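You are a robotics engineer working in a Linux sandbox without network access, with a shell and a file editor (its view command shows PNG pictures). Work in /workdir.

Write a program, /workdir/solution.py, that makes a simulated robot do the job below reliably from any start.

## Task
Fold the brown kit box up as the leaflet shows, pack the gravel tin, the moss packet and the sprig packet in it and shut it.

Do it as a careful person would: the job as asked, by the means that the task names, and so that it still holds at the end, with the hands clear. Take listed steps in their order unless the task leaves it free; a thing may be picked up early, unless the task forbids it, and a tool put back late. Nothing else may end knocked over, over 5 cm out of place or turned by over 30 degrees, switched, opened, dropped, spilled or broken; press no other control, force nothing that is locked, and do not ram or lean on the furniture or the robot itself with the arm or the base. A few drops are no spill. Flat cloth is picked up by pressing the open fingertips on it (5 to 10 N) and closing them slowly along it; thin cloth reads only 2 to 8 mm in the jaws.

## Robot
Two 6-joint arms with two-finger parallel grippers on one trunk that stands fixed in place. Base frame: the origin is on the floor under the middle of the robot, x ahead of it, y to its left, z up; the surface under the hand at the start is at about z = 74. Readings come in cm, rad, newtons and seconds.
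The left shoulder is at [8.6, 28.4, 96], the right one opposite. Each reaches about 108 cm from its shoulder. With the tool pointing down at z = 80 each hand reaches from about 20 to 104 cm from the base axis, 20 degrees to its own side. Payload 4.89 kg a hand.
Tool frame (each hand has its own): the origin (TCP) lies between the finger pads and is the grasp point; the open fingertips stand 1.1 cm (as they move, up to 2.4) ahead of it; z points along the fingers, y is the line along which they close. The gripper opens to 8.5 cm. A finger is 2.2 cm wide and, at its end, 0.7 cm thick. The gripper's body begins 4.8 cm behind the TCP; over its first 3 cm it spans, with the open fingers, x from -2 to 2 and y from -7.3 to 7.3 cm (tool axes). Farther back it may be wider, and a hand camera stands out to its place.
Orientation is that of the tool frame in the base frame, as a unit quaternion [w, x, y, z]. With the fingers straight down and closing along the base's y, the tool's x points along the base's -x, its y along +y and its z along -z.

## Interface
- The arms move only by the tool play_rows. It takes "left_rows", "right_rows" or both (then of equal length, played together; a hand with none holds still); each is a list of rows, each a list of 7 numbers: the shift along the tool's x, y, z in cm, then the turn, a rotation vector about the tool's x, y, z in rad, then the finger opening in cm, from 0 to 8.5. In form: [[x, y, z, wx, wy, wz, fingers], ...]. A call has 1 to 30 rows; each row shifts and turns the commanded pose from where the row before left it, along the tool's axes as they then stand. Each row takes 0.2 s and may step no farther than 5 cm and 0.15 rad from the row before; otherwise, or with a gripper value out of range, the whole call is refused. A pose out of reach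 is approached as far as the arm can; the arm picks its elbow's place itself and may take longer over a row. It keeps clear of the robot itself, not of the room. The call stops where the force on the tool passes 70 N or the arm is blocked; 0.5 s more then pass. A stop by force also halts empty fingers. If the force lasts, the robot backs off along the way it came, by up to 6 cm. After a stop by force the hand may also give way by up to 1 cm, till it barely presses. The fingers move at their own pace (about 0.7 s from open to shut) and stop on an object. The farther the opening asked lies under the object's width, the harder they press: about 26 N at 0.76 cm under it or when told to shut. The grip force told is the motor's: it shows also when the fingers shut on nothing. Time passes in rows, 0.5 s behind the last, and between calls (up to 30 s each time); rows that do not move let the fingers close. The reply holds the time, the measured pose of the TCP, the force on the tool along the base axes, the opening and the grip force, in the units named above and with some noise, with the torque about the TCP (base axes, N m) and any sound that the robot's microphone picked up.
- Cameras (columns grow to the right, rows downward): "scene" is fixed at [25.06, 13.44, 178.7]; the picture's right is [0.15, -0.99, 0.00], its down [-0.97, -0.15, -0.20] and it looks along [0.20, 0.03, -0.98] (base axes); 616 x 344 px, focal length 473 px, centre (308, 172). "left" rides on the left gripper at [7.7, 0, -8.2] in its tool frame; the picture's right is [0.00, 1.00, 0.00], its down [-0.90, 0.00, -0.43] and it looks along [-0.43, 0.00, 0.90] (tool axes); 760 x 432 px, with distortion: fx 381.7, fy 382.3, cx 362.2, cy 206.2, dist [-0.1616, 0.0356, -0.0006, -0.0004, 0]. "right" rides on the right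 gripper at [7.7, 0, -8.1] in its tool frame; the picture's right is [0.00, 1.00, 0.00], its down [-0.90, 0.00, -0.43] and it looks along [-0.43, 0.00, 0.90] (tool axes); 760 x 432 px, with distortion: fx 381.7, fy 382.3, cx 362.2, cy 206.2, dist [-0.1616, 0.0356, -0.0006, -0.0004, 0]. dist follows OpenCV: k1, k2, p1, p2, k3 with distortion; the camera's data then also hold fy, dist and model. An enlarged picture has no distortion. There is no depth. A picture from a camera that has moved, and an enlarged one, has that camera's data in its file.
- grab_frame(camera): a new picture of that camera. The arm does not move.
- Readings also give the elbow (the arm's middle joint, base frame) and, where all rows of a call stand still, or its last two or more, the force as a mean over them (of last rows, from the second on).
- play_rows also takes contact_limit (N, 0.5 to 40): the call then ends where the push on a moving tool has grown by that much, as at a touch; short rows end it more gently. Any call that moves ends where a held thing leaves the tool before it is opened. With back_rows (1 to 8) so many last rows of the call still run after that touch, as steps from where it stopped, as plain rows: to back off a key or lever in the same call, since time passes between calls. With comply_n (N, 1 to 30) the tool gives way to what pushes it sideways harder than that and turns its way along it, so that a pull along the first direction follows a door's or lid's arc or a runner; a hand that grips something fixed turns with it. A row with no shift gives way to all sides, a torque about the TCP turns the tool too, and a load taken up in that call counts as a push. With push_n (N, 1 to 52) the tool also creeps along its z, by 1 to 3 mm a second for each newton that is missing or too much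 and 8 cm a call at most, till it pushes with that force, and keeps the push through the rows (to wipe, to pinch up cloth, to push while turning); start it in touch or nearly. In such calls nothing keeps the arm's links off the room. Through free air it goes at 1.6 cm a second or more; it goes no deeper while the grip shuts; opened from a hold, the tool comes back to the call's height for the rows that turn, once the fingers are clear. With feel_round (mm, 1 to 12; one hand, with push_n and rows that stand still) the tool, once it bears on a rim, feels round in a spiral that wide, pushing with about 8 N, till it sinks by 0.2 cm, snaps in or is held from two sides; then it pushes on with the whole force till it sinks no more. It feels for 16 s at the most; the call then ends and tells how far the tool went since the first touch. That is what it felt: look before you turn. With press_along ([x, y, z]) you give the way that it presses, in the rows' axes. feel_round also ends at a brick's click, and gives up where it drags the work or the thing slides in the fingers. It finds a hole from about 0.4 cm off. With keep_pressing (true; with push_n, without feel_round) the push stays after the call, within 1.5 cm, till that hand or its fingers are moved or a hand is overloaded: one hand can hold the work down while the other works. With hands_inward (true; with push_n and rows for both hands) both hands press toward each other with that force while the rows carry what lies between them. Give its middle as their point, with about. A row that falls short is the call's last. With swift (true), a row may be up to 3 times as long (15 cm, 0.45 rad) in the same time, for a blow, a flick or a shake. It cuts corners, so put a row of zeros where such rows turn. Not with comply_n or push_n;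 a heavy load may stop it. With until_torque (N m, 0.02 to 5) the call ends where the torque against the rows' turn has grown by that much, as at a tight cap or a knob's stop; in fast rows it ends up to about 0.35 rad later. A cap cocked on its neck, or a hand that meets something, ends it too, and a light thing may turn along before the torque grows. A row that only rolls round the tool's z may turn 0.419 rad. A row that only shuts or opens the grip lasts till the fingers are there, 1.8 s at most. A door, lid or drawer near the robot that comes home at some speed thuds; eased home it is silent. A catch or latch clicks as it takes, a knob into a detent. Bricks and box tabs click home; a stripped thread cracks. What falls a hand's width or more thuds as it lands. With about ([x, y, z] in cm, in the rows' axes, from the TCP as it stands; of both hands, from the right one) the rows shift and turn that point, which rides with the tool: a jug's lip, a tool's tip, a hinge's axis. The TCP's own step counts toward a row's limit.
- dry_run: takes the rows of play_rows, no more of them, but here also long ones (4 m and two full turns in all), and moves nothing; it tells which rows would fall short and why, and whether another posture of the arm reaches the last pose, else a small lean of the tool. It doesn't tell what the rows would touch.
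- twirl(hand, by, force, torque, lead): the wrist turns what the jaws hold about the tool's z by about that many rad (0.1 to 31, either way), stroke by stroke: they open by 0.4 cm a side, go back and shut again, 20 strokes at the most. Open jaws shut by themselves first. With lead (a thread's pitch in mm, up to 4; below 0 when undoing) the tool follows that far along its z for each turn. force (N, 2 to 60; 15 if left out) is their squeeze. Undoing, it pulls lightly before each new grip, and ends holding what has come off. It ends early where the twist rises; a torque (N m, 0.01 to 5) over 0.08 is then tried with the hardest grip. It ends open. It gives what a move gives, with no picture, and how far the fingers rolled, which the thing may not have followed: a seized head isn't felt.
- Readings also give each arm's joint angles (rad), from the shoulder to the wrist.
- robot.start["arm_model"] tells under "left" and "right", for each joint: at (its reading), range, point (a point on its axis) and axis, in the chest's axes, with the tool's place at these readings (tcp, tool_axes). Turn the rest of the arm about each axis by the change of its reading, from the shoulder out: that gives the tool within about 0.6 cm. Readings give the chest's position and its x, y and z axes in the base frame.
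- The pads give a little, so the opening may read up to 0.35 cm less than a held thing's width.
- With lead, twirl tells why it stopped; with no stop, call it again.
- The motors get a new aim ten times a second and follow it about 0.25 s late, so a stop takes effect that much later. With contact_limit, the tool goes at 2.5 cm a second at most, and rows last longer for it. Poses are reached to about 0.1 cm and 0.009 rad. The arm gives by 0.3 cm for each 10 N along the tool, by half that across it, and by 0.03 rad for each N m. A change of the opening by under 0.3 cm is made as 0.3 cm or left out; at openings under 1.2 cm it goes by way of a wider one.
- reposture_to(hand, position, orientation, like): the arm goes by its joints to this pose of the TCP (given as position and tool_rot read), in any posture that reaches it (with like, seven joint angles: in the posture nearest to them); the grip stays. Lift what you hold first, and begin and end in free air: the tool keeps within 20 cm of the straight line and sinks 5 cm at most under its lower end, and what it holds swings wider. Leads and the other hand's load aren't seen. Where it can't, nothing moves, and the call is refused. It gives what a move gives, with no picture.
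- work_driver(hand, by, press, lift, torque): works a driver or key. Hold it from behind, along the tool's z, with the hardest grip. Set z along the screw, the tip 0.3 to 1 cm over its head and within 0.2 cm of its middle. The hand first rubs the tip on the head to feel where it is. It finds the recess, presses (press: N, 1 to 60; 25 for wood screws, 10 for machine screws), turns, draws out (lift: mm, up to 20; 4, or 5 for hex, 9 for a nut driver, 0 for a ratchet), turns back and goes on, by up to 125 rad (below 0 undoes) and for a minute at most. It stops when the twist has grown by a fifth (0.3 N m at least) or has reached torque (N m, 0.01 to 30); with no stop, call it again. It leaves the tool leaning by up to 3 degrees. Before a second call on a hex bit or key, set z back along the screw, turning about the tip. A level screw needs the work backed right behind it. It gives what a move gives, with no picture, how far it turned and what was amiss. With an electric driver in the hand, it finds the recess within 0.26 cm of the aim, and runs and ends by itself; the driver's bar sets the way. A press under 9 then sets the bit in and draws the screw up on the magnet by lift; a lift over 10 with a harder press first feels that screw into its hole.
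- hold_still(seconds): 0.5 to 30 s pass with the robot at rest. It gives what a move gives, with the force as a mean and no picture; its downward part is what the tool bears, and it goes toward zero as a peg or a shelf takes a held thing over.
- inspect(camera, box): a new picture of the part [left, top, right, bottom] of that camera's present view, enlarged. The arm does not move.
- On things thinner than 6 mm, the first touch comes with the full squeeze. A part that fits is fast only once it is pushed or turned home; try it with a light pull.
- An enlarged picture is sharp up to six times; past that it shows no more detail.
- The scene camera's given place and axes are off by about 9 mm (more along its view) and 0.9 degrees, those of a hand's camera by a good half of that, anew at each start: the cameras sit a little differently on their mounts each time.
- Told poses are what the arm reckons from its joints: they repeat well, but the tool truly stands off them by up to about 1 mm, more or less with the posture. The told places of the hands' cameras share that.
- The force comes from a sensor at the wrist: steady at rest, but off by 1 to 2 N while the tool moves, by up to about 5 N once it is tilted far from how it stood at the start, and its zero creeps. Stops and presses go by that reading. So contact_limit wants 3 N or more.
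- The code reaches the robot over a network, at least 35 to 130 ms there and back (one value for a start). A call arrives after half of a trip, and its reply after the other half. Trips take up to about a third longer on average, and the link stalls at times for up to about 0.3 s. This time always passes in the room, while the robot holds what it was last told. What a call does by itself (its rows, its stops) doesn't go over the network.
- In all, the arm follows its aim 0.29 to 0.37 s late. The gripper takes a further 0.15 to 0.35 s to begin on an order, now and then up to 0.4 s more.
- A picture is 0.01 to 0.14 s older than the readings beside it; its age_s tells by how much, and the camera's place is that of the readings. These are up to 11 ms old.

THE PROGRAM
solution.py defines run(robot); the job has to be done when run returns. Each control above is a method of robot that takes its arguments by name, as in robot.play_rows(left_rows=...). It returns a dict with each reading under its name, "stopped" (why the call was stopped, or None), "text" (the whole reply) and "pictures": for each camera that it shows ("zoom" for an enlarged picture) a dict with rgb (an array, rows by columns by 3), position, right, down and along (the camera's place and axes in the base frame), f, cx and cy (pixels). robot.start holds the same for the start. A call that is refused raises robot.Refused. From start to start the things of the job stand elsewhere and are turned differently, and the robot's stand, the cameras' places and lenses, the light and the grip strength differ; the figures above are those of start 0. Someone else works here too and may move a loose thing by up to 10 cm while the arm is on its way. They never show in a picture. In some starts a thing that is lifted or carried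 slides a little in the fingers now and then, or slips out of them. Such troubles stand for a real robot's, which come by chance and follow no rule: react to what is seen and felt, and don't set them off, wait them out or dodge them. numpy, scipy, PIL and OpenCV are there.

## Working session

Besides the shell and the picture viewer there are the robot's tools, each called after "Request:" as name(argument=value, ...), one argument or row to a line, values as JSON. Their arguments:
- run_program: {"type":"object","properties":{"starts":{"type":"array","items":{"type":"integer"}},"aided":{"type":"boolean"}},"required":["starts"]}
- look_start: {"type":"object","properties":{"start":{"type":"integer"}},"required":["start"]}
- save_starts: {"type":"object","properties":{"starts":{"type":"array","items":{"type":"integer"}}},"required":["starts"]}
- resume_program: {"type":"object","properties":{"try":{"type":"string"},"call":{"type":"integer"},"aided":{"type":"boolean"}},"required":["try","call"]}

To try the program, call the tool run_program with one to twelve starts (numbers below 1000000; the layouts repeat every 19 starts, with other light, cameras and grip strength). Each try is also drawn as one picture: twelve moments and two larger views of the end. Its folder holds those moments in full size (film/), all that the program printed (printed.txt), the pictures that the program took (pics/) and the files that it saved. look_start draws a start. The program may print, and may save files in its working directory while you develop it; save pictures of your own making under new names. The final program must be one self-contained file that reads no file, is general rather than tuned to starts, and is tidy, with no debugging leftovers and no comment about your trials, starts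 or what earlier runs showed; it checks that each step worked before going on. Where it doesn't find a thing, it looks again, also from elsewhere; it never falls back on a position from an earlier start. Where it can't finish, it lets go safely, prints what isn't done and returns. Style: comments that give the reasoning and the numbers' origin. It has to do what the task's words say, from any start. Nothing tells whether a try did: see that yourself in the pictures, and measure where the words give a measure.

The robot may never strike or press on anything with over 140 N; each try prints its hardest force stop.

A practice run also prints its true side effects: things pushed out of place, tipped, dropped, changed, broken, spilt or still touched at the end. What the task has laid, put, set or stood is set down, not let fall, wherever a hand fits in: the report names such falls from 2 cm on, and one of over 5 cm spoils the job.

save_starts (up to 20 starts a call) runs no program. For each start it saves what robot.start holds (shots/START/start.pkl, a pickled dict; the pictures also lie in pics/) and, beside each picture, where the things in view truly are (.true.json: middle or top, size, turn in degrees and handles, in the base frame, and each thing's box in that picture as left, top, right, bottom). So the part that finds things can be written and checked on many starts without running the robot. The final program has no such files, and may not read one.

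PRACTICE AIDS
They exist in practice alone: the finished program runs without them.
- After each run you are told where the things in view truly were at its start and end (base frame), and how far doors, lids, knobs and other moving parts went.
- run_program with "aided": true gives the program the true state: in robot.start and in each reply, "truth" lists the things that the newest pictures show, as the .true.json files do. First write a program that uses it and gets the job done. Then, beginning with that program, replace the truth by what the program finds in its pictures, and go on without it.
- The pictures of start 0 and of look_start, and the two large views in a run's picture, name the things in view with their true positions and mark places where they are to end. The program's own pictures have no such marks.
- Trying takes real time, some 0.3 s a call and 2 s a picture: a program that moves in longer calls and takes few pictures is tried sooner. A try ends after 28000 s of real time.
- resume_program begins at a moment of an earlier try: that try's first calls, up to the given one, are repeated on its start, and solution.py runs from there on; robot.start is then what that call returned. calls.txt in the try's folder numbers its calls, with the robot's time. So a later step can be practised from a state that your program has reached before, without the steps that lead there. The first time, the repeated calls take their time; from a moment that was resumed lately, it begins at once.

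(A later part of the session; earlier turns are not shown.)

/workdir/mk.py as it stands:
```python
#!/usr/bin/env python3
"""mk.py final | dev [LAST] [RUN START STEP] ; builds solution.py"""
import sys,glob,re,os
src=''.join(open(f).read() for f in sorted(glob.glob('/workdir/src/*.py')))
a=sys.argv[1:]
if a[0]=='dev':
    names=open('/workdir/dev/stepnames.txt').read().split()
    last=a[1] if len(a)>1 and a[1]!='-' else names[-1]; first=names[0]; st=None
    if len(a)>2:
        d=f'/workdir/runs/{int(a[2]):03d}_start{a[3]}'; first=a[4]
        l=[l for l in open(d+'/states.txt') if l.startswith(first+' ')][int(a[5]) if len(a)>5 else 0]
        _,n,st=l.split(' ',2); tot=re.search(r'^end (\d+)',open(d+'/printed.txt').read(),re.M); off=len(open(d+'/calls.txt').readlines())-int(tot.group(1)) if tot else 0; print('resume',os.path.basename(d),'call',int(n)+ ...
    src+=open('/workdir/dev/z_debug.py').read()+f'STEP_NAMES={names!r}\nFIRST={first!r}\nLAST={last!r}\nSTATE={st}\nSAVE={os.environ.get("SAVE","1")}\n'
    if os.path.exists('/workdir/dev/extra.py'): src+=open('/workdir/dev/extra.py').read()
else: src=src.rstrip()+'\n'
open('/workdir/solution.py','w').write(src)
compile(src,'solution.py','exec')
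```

View /workdir/runs/110_start68/film.png

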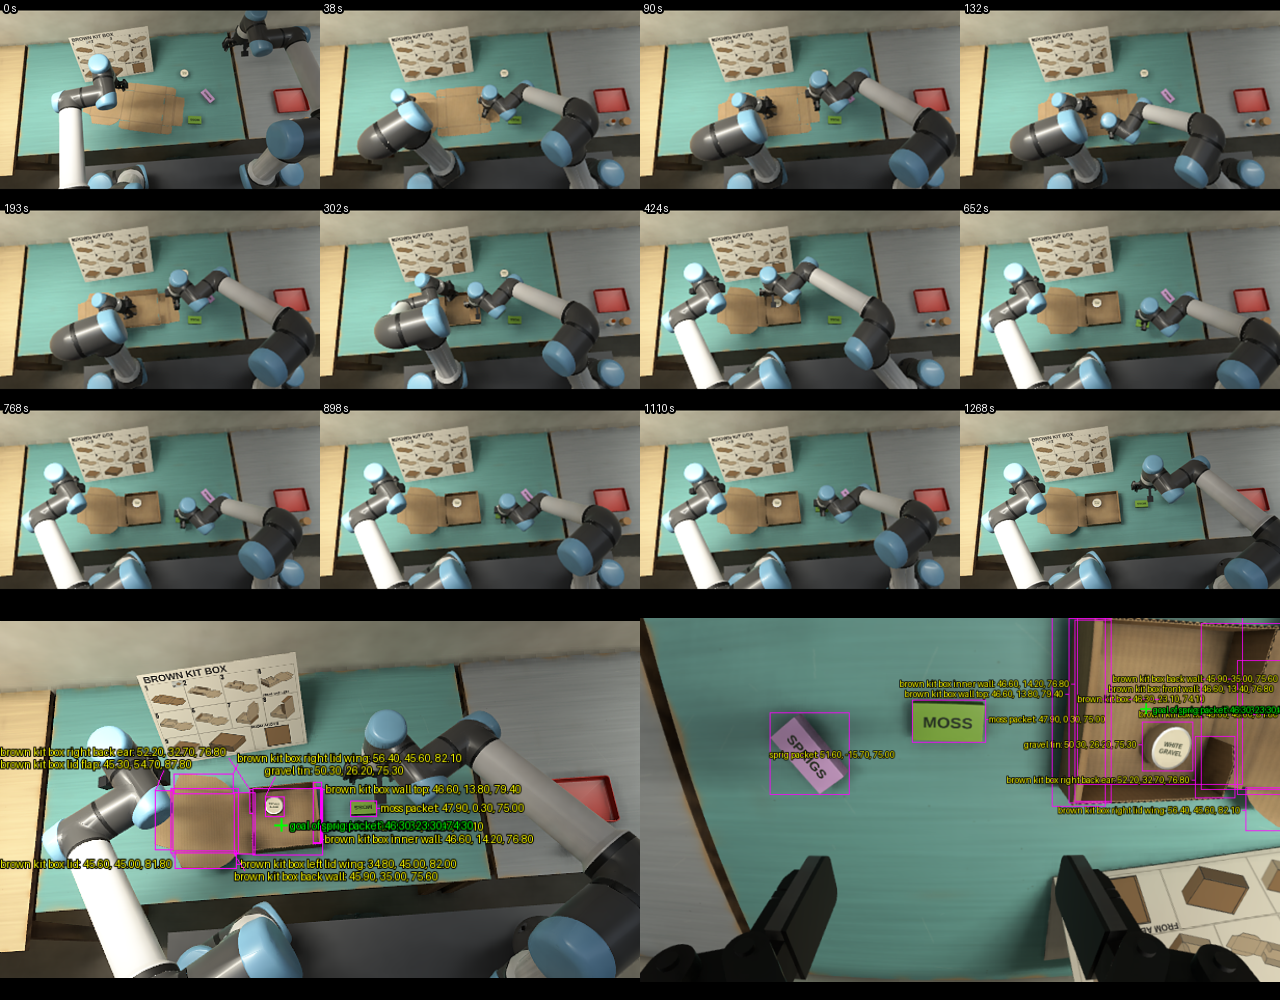

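```bash
cd /workdir && ls runs/110_start68/pics/*.png | xargs -n1 basename | tr '\n' ' ' | cut -c400-1500; echo; sed -n 225,330p runs/110_start68/calls.txt | awk '{printf "%s:%s:%s  ", $1,$2,substr($4,1,4)}'; echo; cat dev/z_debug.py; cat dev/xp.sh; ls dev/extra.py
```

```text
eft.png 152_left.png 158_right.png 205_left.png 206_right.png 226_left.png 227_right.png 230_left.png 231_right.png 235_right.png 248_right.png 251_left.png 252_right.png 255_right.png 267_right.png 270_right.png 273_left.png 274_right.png 277_right.png 289_right.png 292_left.png 293_right.png 297_right.png 308_right.png 311_left.png 312_right.png 316_right.png 329_right.png 341_right.png 344_left.png 345_right.png 348_right.png 360_right.png 363_left.png 364_right.png 367_right.png 379_right.png 386_left.png 387_right.png 390_left.png 391_right.png 394_right.png 406_right.png 409_left.png 410_right.png 413_right.png 425_right.png 428_left.png 429_right.png 432_right.png 444_right.png 447_left.png 448_right.png 451_right.png 464_right.png 476_right.png 479_left.png 480_right.png 483_right.png 495_right.png 498_left.png 499_right.png 502_right.png 513_right.png 520_left.png 521_right.png 525_left.png 526_right.png 529_right.png 540_right.png 543_left.png 544_right.png 547_right.png 559_right.png 562_left.png 563_right.png 566_right.png 577_right.png 580_left.png 581_right.png 585_right

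225:455.7:hold  226:455.9:grab  227:457.4:play  228:458.5:hold  229:458.6:grab  230:462.1:play  231:463.2:hold  232:463.3:grab  233:463.5:grab  234:467.0:play  235:468.1:hold  236:468.2:grab  237:471.3:play  238:472.4:hold  239:476.1:play  240:478.6:play  241:480.2:hold  242:481.8:play  243:482.9:play  244:484.6:play  245:487.5:play  246:488.6:hold  247:488.7:grab  248:492.2:play  249:493.3:hold  250:493.4:grab  251:493.6:grab  252:497.1:play  253:498.2:hold  254:498.3:grab  255:501.4:play  256:502.5:hold  257:506.3:play  258:508.2:play  259:509.8:hold  260:511.3:play  261:512.4:play  262:514.1:play  263:517.0:play  264:518.1:hold  265:518.2:grab  266:521.8:play  267:522.9:hold  268:523.0:grab  269:523.1:grab  270:526.6:play  271:527.8:hold  272:527.9:grab  273:529.9:play  274:531.0:hold  275:537.5:play  276:538.4:play  277:540.4:play  278:541.5:play  279:543.1:hold  280:544.6:play  281:545.9:play  282:547.2:play  283:549.3:play  284:550.4:hold  285:550.5:grab  286:553.6:play  287:554.8:hold  288:558.5:play  289:560.8:play  290:562.4:hold  291:563.9:play  292:565.0:play  293:566.7:play  294:569.6:play  295:570.8:hold  296:570.9:grab  297:574.4:play  298:575.5:hold  299:575.6:grab  300:575.8:grab  301:579.3:play  302:580.4:hold  303:580.5:grab  304:583.6:play  305:584.7:hold  306:588.4:play  307:591.0:play  308:592.6:hold  309:594.1:play  310:595.2:play  311:596.9:play  312:599.8:play  313:600.9:hold  314:601.0:grab  315:604.5:play  316:605.7:hold  317:605.8:grab  318:605.9:grab  319:609.5:play  320:610.6:hold  321:610.7:grab  322:613.8:play  323:614.9:hold  324:618.6:play  325:621.0:play  326:622.6:hold  327:624.1:play  328:625.2:play  329:626.9:play  330:629.8:play  

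# ================= development only
import pickle, time as _time
np.set_printoptions(precision=2, suppress=True, linewidth=220)
_PIV={'back wall':(0,9.65),'front wall':(0,-9.65),'left side':(-9.15,0),'right side':(9.15,0)}
_SH={'left side':'NS','right side':'FS','left front ear':'NFE','right front ear':'FFE','left back ear':'NBE','right back ear':'FBE','front wall':'FW','wall top':'WT','inner wall':'IW','back wall':'BW','lid':'LID','left lid wing':'NW','right lid wing':'FWG','lid flap':'FL'}
_TN={'near side':'left side','far side':'right side','near front ear':'left front ear','far front ear':'right front ear','near back ear':'left back ear','far back ear':'right back ear','near wing':'left lid wing','far wing':'right lid wing','flap':'lid flap'}
class Spy:
    def __init__(s,robot):
        s.r=robot; s.start=robot.start; s.Refused=robot.Refused; s.n=0; s.T={}; s.log=open('log.txt','w'); s.job=None; s.last={}; s.see(robot.start); s.ang={}; s.t=0
    def see(s,r):
        t=r.get('truth')
        if t is None: return
        if isinstance(t,dict): t=t['things']
        s.T={x['name'].replace('brown kit box ',''):x for x in t}; s.last.update(s.T)
    def true_box(s):
        T=s.T
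        if 'brown kit box' not in T: return None
        A=[(0,0)];B=[T['brown kit box']['centre'][:2]]
        for n in _PIV:
            if n in T: A.append(_PIV[n]);B.append(T[n]['pivot'][:2])
        A=np.array(A,float);B=np.array(B,float); a=A-A.mean(0); b=B-B.mean(0)
        ang=np.arctan2((a[:,0]*b[:,1]-a[:,1]*b[:,0]).sum(),(a*b).sum()) if len(A)>2 else np.radians(T['brown kit box']['yaw'])
        R=np.array([[np.cos(ang),-np.sin(ang)],[np.sin(ang),np.cos(ang)]])
        return np.r_[B.mean(0)-R@A.mean(0),np.degrees(ang)]
    def changes(s,full=False):
        o=''
        for k,v in _SH.items():
            if k in s.last:
                a=s.last[k]['now']
                if (full and abs(a)>1) or abs(a-s.ang.get(k,0))>=1: o+=f' {v}={a:.0f}'; s.ang[k]=a
        return o
    def __getattr__(s,name):
        f=getattr(s.r,name)
        def call(**kw):
            r=f(**kw); s.n+=1; s.see(r); s.t=r.get('time_s',s.t)
            if name!='grab_frame' and s.job:
                o=f'{s.n:4d} {s.t:5.0f} {name[:4]}'
                box=s.job.scene.box or Frame(0,0,0,74); old=s.job.arms.reply; s.job.arms.reply=r
                for h in HANDS:
                    if h+'_rows' in kw: o+=f" {h[0]}{box.from_base(s.job.arms.fingertips(h))} w{r[h+'_grip_width']:.2f} F{np.round(np.array(r[h+'_wrist_force'])@box.rotation).astype(int)}"
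                s.job.arms.reply=old
                o+=s.changes(); tb=s.true_box()
                if tb is not None:
                    d=tb-(box.x,box.y,box.yaw)
                    if np.abs(d*(1,1,.3)).max()>0.25: o+=f' off{d}'
                    if s.T['brown kit box']['tilt']: o+=f" tilt{s.T['brown kit box']['tilt']}"
                if r.get('stopped'): o+=' STOP '+(r['stopped'][:70] if 'as was asked' not in r['stopped'] else 'touch')
                o+=''.join(' '+l for l in r['text'].splitlines() if l.startswith('heard'))
                print(o,file=s.log,flush=True)
            return r
        return call
def instrument(job,spy):
    spy.job=job; S=job.scene; k=[0]
    def say(*a):
        print(*a,file=spy.log,flush=True)
    pic=job.arms.picture; recent={}
    def picture(hand):
        p=pic(hand); recent[hand]=p; return p
    job.arms.picture=picture
    vw=job.views
    def views(*hands):
        vs=vw(*hands)
        for v in vs: v.raw=recent[v.hand]
        return vs
    job.views=views
    def wrap(name):
        f=getattr(S,name)
        def g(views,*a,**kw):
            k[0]+=1; st=state(job); err=None
            try: return f(views,*a,**kw)
            except Trouble as e: err=e; raise
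            finally:
                if SAVE or err: pickle.dump(dict(fn=name,args=a,state=st,pics=[(v.hand,v.raw) for v in views],truth=dict(spy.last),tb=spy.true_box()),open(f'f{k[0]:03d}_{name}.pkl','wb'))
                o=f'   #{k[0]} {name}'; tb=spy.true_box(); b=S.box
                if name=='find_item':
                    it=S.items.get(a[0]); t=spy.last.get(a[0]); o+=f' {a[0]} '+(f'{vec(it.x,it.y,it.yaw)}' if it else 'none')
                    if it and t: o+=f" err {vec(it.x-t['centre'][0],it.y-t['centre'][1],(it.yaw-t['yaw']+90)%180-90)}"
                elif name=='measure_room': o+=f' edge {S.near_edge} far {S.far_limit} leaflet {spy.last.get("leaflet",{}).get("centre")} {spy.last.get("leaflet",{}).get("yaw")}'
                elif b:
                    o+=f' {vec(b.x,b.y,b.yaw)} z{S.table_z:.2f}'+(f' err {vec(b.x,b.y,b.yaw)-tb}' if tb is not None else '')
                    for c in (a[0] if a and name=='fit_box' else ()): o+=f" {c}={S.folds.get(c,0):.0f}/{spy.last.get(_TN.get(c,c),{}).get('now')}"
                    if name=='calibrate': o+=f' {S.mounts}'
                say(o,err or '')
        setattr(S,name,g)
    for n in('search_box','fit_box','calibrate','find_item','measure_room'): wrap(n)
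    def step(name):
        f=getattr(job,name)
        def g(*a,**kw):
            say(f'== {name} call {spy.n}'+spy.changes(True))
            print(name,spy.n,repr(state(job)),file=open('states.txt','a'))
            try: return f(*a,**kw)
            except Trouble as e: say('!! trouble in',name,':',e); raise
        g.__name__=name; setattr(job,name,g)
    for n in STEP_NAMES: step(n)
def state(job):
    S=job.scene; fr=lambda b:b and [float(b.x),float(b.y),float(b.yaw),float(b.table_z)]
    return dict(mounts={h:[float(x) for x in m] for h,m in S.mounts.items()},table_z=float(S.table_z),box=fr(S.box),folds={k:float(v) for k,v in S.folds.items()},items={k:fr(v) for k,v in S.items.items()},near_edge=S.near_edge and float(S.near_edge),far_limit=S.far_limit and float(S.far_limit),set_down=sorted(job.set_down),clicks=job.arms.clicks,place=fr(job.place),openings={h:float(job.arms.aim[h].opening) for h in HANDS})
def restore(S,st):
    S.mounts.update({h:vec(*m) for h,m in st['mounts'].items()}); S.table_z=st['table_z']; S.box=st['box'] and Frame(*st['box']); S.folds=dict(st['folds']); S.items={k:Frame(*v) for k,v in st['items'].items()}; S.near_edge=st['near_edge']; S.far_limit=st['far_limit']
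def run(robot):
    t0=_time.time(); spy=Spy(robot); job=Job(spy); instrument(job,spy)
    names=STEP_NAMES[STEP_NAMES.index(FIRST):STEP_NAMES.index(LAST)+1]
    if STATE:
        restore(job.scene,STATE); job.set_down=set(STATE.get('set_down',())); job.arms.clicks=STATE.get('clicks',2*(STATE['folds'].get('wall top',0)==90)); job.place=STATE.get('place') and Frame(*STATE['place']) or job.scene.box
        for h in HANDS: job.arms.aim[h]=job.arms.aim[h]._replace(opening=STATE['openings'][h])
    try:
        if hasattr(job,'work'): job.work([getattr(job,n) for n in names])
        else:
            for n in names: getattr(job,n)()
    except Trouble as e: print('TROUBLE',e)
    print('end',spy.n,'calls',f'{spy.t:.0f} s sim, {_time.time()-t0:.0f} s real',spy.changes(True))
#!/bin/bash
# xp.sh RUN START STEP : builds an experiment from stdin (body of exp(job,A,S,spy)), with the state saved at STEP
{ cat <<'P'
def run(robot):
    spy=Spy(robot); job=Job(spy); instrument(job,spy); restore(job.scene,STATE); A=job.arms; S=job.scene
    def opening(**k):
        for h,w in k.items(): A.aim[h]=A.aim[h]._replace(opening=w)
    def truebox():
        spy.grab_frame(camera='scene'); A.wait(); S.box=Frame(*spy.true_box(),S.table_z)
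    try:
P
sed 's/^/        /'
cat <<'P'
    except Trouble as e: print('TROUBLE',e)
    print('end',spy.n,spy.changes(True))
P
} > /workdir/dev/extra.py
cd /workdir; ./mk.py dev - $1 $2 $3 ${4:-0}; rm dev/extra.pyls: cannot access 'dev/extra.py': No such file or directory
```

```bash
cd /workdir && cp solution.py dev/solution_110.py && cat > solution.py <<'E'
def run(robot):
    r=robot.start; print(r['right_grip_width'],r['right_finger_force'],r['right_position'])
    for w in (5.5,5.0,4.7,4.4,4.1,3.8,3.5,3.0,0):
        r=robot.play_rows(right_rows=[[0,0,0,0,0,0,w]]*2)
        print(w,r['right_grip_width'],r['right_finger_force'],r['right_wrist_force'],r['stopped'],[l for l in r['text'].splitlines() if 'heard' in l])
    print(r['text'])
    r=robot.hold_still(seconds=2); print(r['right_grip_width'],r['right_finger_force'])
    r=robot.play_rows(right_rows=[[0,0,0,0,0,0,7]]*2)
E
for d in runs/*/; do [ -f $d/log.txt ] && awk -v d=$d '/== pack/{p=1} /== draw/{p=0} p&&/ 0\.[5-9][0-9]?\] w[345]\./{for(i=1;i<=NF;i++) if($i~/^w[345]\./) s=s" "$i} END{if(s) print d,s}' $d/log.txt; done | cut -c6-150 | tail -50
```

```text
078_start10/  w4.40 w4.40 w5.49 w3.91 w5.27 w5.27
078_start11/  w4.41 w3.93 w3.93 w5.25 w5.19
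078_start12/  w3.90 w4.99 w5.18 w5.18
078_start6/  w4.40 w4.40 w5.47 w3.92 w3.92 w5.00 w5.28 w5.28
078_start7/  w4.40 w3.92 w3.92 w5.24 w5.24
078_start8/  w4.28 w4.28 w3.88 w3.88 w5.21
079_start13/  w4.40 w3.92 w3.92 w5.20 w5.20
079_start14/  w4.44 w4.39 w3.92 w5.24 w5.24 w5.24
079_start15/  w4.28 w5.36 w3.92 w5.08 w5.24 w5.24
079_start16/  w4.28 w4.28 w5.35 w3.92 w3.92 w5.21
079_start18/  w4.39 w4.39 w3.92 w3.92 w5.04 w5.29 w5.29
079_start9/  w4.36 w4.36 w3.92 w3.92 w5.24 w5.24
086_start0/  w4.39 w3.91 w5.29
086_start1/  w4.39 w5.47 w3.91 w3.91 w4.99 w5.24 w5.24
086_start17/  w4.41 w4.41 w3.93 w3.93 w5.25 w5.27 w5.27
086_start18/  w4.43 w3.96 w5.29 w3.92 w3.92
086_start2/  w3.85 w5.21 w5.21 w4.30 w4.30 w5.39 w3.85 w3.85 w5.00
086_start3/  w4.41 w4.41 w3.96 w3.96 w5.19 w5.19
086_start9/  w4.32 w4.32 w3.92 w3.92 w5.00 w5.24 w5.24
087_start0/  w3.91 w4.39 w5.29 w3.91 w3.91
090_start19/  w3.92 w4.40 w5.28
090_start20/  w4.39 w5.47 w5.26
090_start21/  w5.24
090_start22/  w3.91 w4.99 w5.21
090_start23/  w3.98 w4.41 w5.23
090_start24/  w3.92 w5.04 w4.41
090_start25/  w5.07 w5.26 w4.41
090_start26/  w4.19 w5.25
090_start27/  w3.92 w5.00 w5.18
090_start28/  w3.92 w5.25
090_start29/  w3.91 w4.39 w5.28
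090_start30/  w3.93 w4.32 w5.24
091_start19/  w5.32 w3.92 w4.40 w4.40 w5.20
092_start20/  w3.92
093_start22/  w5.27 w5.27 w4.31
094_start31/  w5.19 w5.31 w3.92 w3.92
094_start32/  w5.18 w3.92
094_start33/  w4.39 w4.99
094_start34/  w4.24 w5.40 w3.87
094_start37/  w3.92 w5.12
094_start38/  w5.27 w5.52 w3.93 w5.04
094_start39/  w5.52 w3.96 w5.04
094_start40/  w5.20 w4.64 w4.64 w3.92
103_start1055/  w5.27 w4.39 w5.47
103_start1066/  w4.52 w5.68 w3.92 w5.00
103_start1123/  w5.21 w4.47 w5.65 w3.84
103_start1134/  w5.21 w4.41 w3.91
103_start1137/  w5.19 w4.13 w3.82
103_start1141/  w5.24 w4.39 w3.91
107_start1141/  w5.24 w3.45 w4.39 w4.39 w5.47 w3.91 w4.99
```

Request:
resume_program(
  try="110_start68",
  call=257,
)

```text
start 68: the program ran to its end; ended at 522 s after 11 calls; force stops 0; side effects: refill moss broken; picture: runs/111_start68/film.png
truly, at the start (base frame, cm): brown kit box middle [47.4, 20.0, 74.1], turned -11.0 degrees; gravel tin middle [67.0, -3.3, 75.0], turned 84.0 degrees; brown kit box inside top [47.4, 20.2, 74.3], turned -11.0 degrees; moss packet middle [37.8, -6.3, 75.0], turned 84.0 degrees; sprig packet middle [51.6, -15.7, 75.0], turned 34.0 degrees; brown kit box back wall middle [49.8, 32.1, 74.1], turned to -0.0 degrees (shut 90.0, open 0.0); brown kit box lid middle [52.1, 43.7, 74.1], turned to 0.0 degrees (shut 90.0, open 0.0); brown kit box left back ear middle [38.2, 34.3, 74.1], turned to 0.0 degrees (shut 90.0, open 0.0); brown kit box right back ear middle [61.3, 29.7, 74.1], turned to 0.0 degrees (shut 90.0, open 0.0); brown kit box left lid wing middle [41.6, 46.1, 74.1], turned to 0.0 degrees (shut 90.0, open 0.0); brown kit box right lid wing middle [62.7, 41.9, 74.1], turned to 0.0 degrees (shut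 90.0, open 0.0); brown kit box left side middle [35.8, 22.3, 74.1], turned to 0.0 degrees (shut 90.0, open 0.0); leaflet middle [77.6, 37.0, 87.3], turned -85.0 degrees; brown kit box right side middle [59.0, 17.7, 74.1], turned to 0.0 degrees (shut 90.0, open 0.0); brown kit box lid flap middle [54.3, 54.8, 74.1], turned to 0.0 degrees (shut 90.0, open 0.0); brown kit box front wall middle [45.0, 7.9, 74.1], turned to -0.0 degrees (shut 90.0, open 0.0)
truly, at the end (base frame, cm): brown kit box middle [46.3, 23.1, 74.1], turned 2.0 degrees; gravel tin middle [50.3, 26.2, 75.3], turned 84.0 degrees; brown kit box inside top [46.3, 23.3, 74.3], turned 2.0 degrees; moss packet middle [33.7, 1.0, 75.0], turned 76.0 degrees; sprig packet middle [51.6, -15.7, 75.0], turned 34.0 degrees; brown kit box left front ear middle [40.3, 13.6, 76.8], turned to 89.6 degrees (shut 90.0, open 0.0); brown kit box lid flap middle [45.3, 54.7, 87.8], turned to 0.1 degrees (shut 90.0, open 0.0); brown kit box front wall middle [46.6, 13.4, 76.8], turned to 89.5 degrees (shut 90.0, open 0.0); brown kit box wall top middle [46.6, 13.8, 79.4], turned to 93.9 degrees (shut 90.0, open 0.0); brown kit box inner wall middle [46.6, 14.2, 76.8], turned to 85.3 degrees (shut 90.0, open 0.0); brown kit box left side middle [37.1, 22.9, 76.8], turned to 89.7 degrees (shut 90.0, open 0.0); brown kit box lid middle [45.6, 45.0, 81.8], turned to -1.3 degrees (shut 90.0, open 0.0); brown kit box right front ear middle [52.8, 14.0, 76.8], turned to 89.6 degrees (shut 90.0, open 0.0); brown kit box right lid wing middle [56.4, 45.6, 82.1], turned to 0.7 degrees (shut 90.0, open 0.0); brown kit box left lid wing middle [34.8, 45.0, 82.0], turned to 0.2 degrees (shut 90.0, open 0.0); brown kit box right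 side middle [55.4, 23.4, 76.8], turned to 90.7 degrees (shut 90.0, open 0.0)
truly, parts that move: brown kit box back wall turns from 90 (shut) to 0 (open) degrees: -0 at the start, -0 to 90.5 on the way, 33 at the end; brown kit box lid turns from 90 (shut) to 0 (open) degrees: 0 at the start, -1.3 to 1.4 on the way, -1.3 at the end; brown kit box left back ear turns from 90 (shut) to 0 (open) degrees: 0 at the start, -0.1 to 151.6 on the way, 88.1 at the end; brown kit box right back ear turns from 90 (shut) to 0 (open) degrees: 0 at the start, -0.1 to 150.8 on the way, 87.7 at the end; brown kit box left lid wing turns from 90 (shut) to 0 (open) degrees: 0 at the start, 0 to 0.2 on the way, 0.2 at the end; brown kit box right lid wing turns from 90 (shut) to 0 (open) degrees: 0 at the start, 0 to 0.7 on the way, 0.7 at the end; brown kit box left side turns from 90 (shut) to 0 (open) degrees: 0 at the start, 0 to 129.9 on the way, 89.7 at the end; brown kit box right side turns from 90 (shut) to 0 (open) degrees: 0 at the start, 0 to 131.5 on the way, 90.7 at the end
6.99 0.1 [33.74, 1.02, 76.33]
5.5 5.48 0.1 [-0.4, -0.1, 0.9] None []
5.0 5.0 0.0 [-0.3, -0.2, 1.0] None []
4.7 4.66 0.0 [-0.1, -0.3, 1.2] None []
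4.4 4.4 0.2 [-0.3, -0.5, 1.0] None []
4.1 4.11 0.8 [-0.3, -0.1, 1.2] None []
3.8 4.07 9.4 [-0.4, -0.3, 1.3] None []
3.5 4.03 23.7 [-0.3, -0.3, 1.5] None []
3.0 4.0 41.9 [-0.1, -0.3, 1.1] None []
0 4.0 41.8 [-0.2, -0.4, 1.2] None []
time_s: 517.7
left_position: [47.42, 51.08, 103.07]
left_tool_rot: [0.004, 0.695, 0.719, 0.002]
left_wrist_force: [-0.9, -0.5, 0.3]
left_mean force: [-1.18, -0.32, 0.05]
left_moment: [0.05, -0.13, -0.01]
left_grip_width: 8.47
left_finger_force: 0.0
left_joint angles: [-0.541, -0.183, 0.0, 2.026, 1.852, 1.566, -2.077]
left_elbow: [-0.2, 37.4, 137.78]
right_position: [33.74, 1.02, 76.36]
right_tool_rot: [0.003, -0.618, 0.786, 0.0]
right_wrist_force: [-0.2, -0.4, 1.2]
right_mean force: [-0.34, -0.31, 1.29]
right_moment: [0.06, -0.04, 0.01]
right_grip_width: 4.0
right_finger_force: 41.8
right_joint angles: [0.733, 0.463, 0.0, 2.135, 2.604, 1.571, -0.599]
right_elbow: [19.6, -28.81, 134.0]
right joints allow a turn about the tool's z of: [3.665, -2.443]
chest position: [0.02, 0.01, 95.99]
chest axes: [[1.0, 0.0, 0.0], [0.0, 1.0, 0.0], [0.0, 0.0, 1.0]]
4.0 42.3
```

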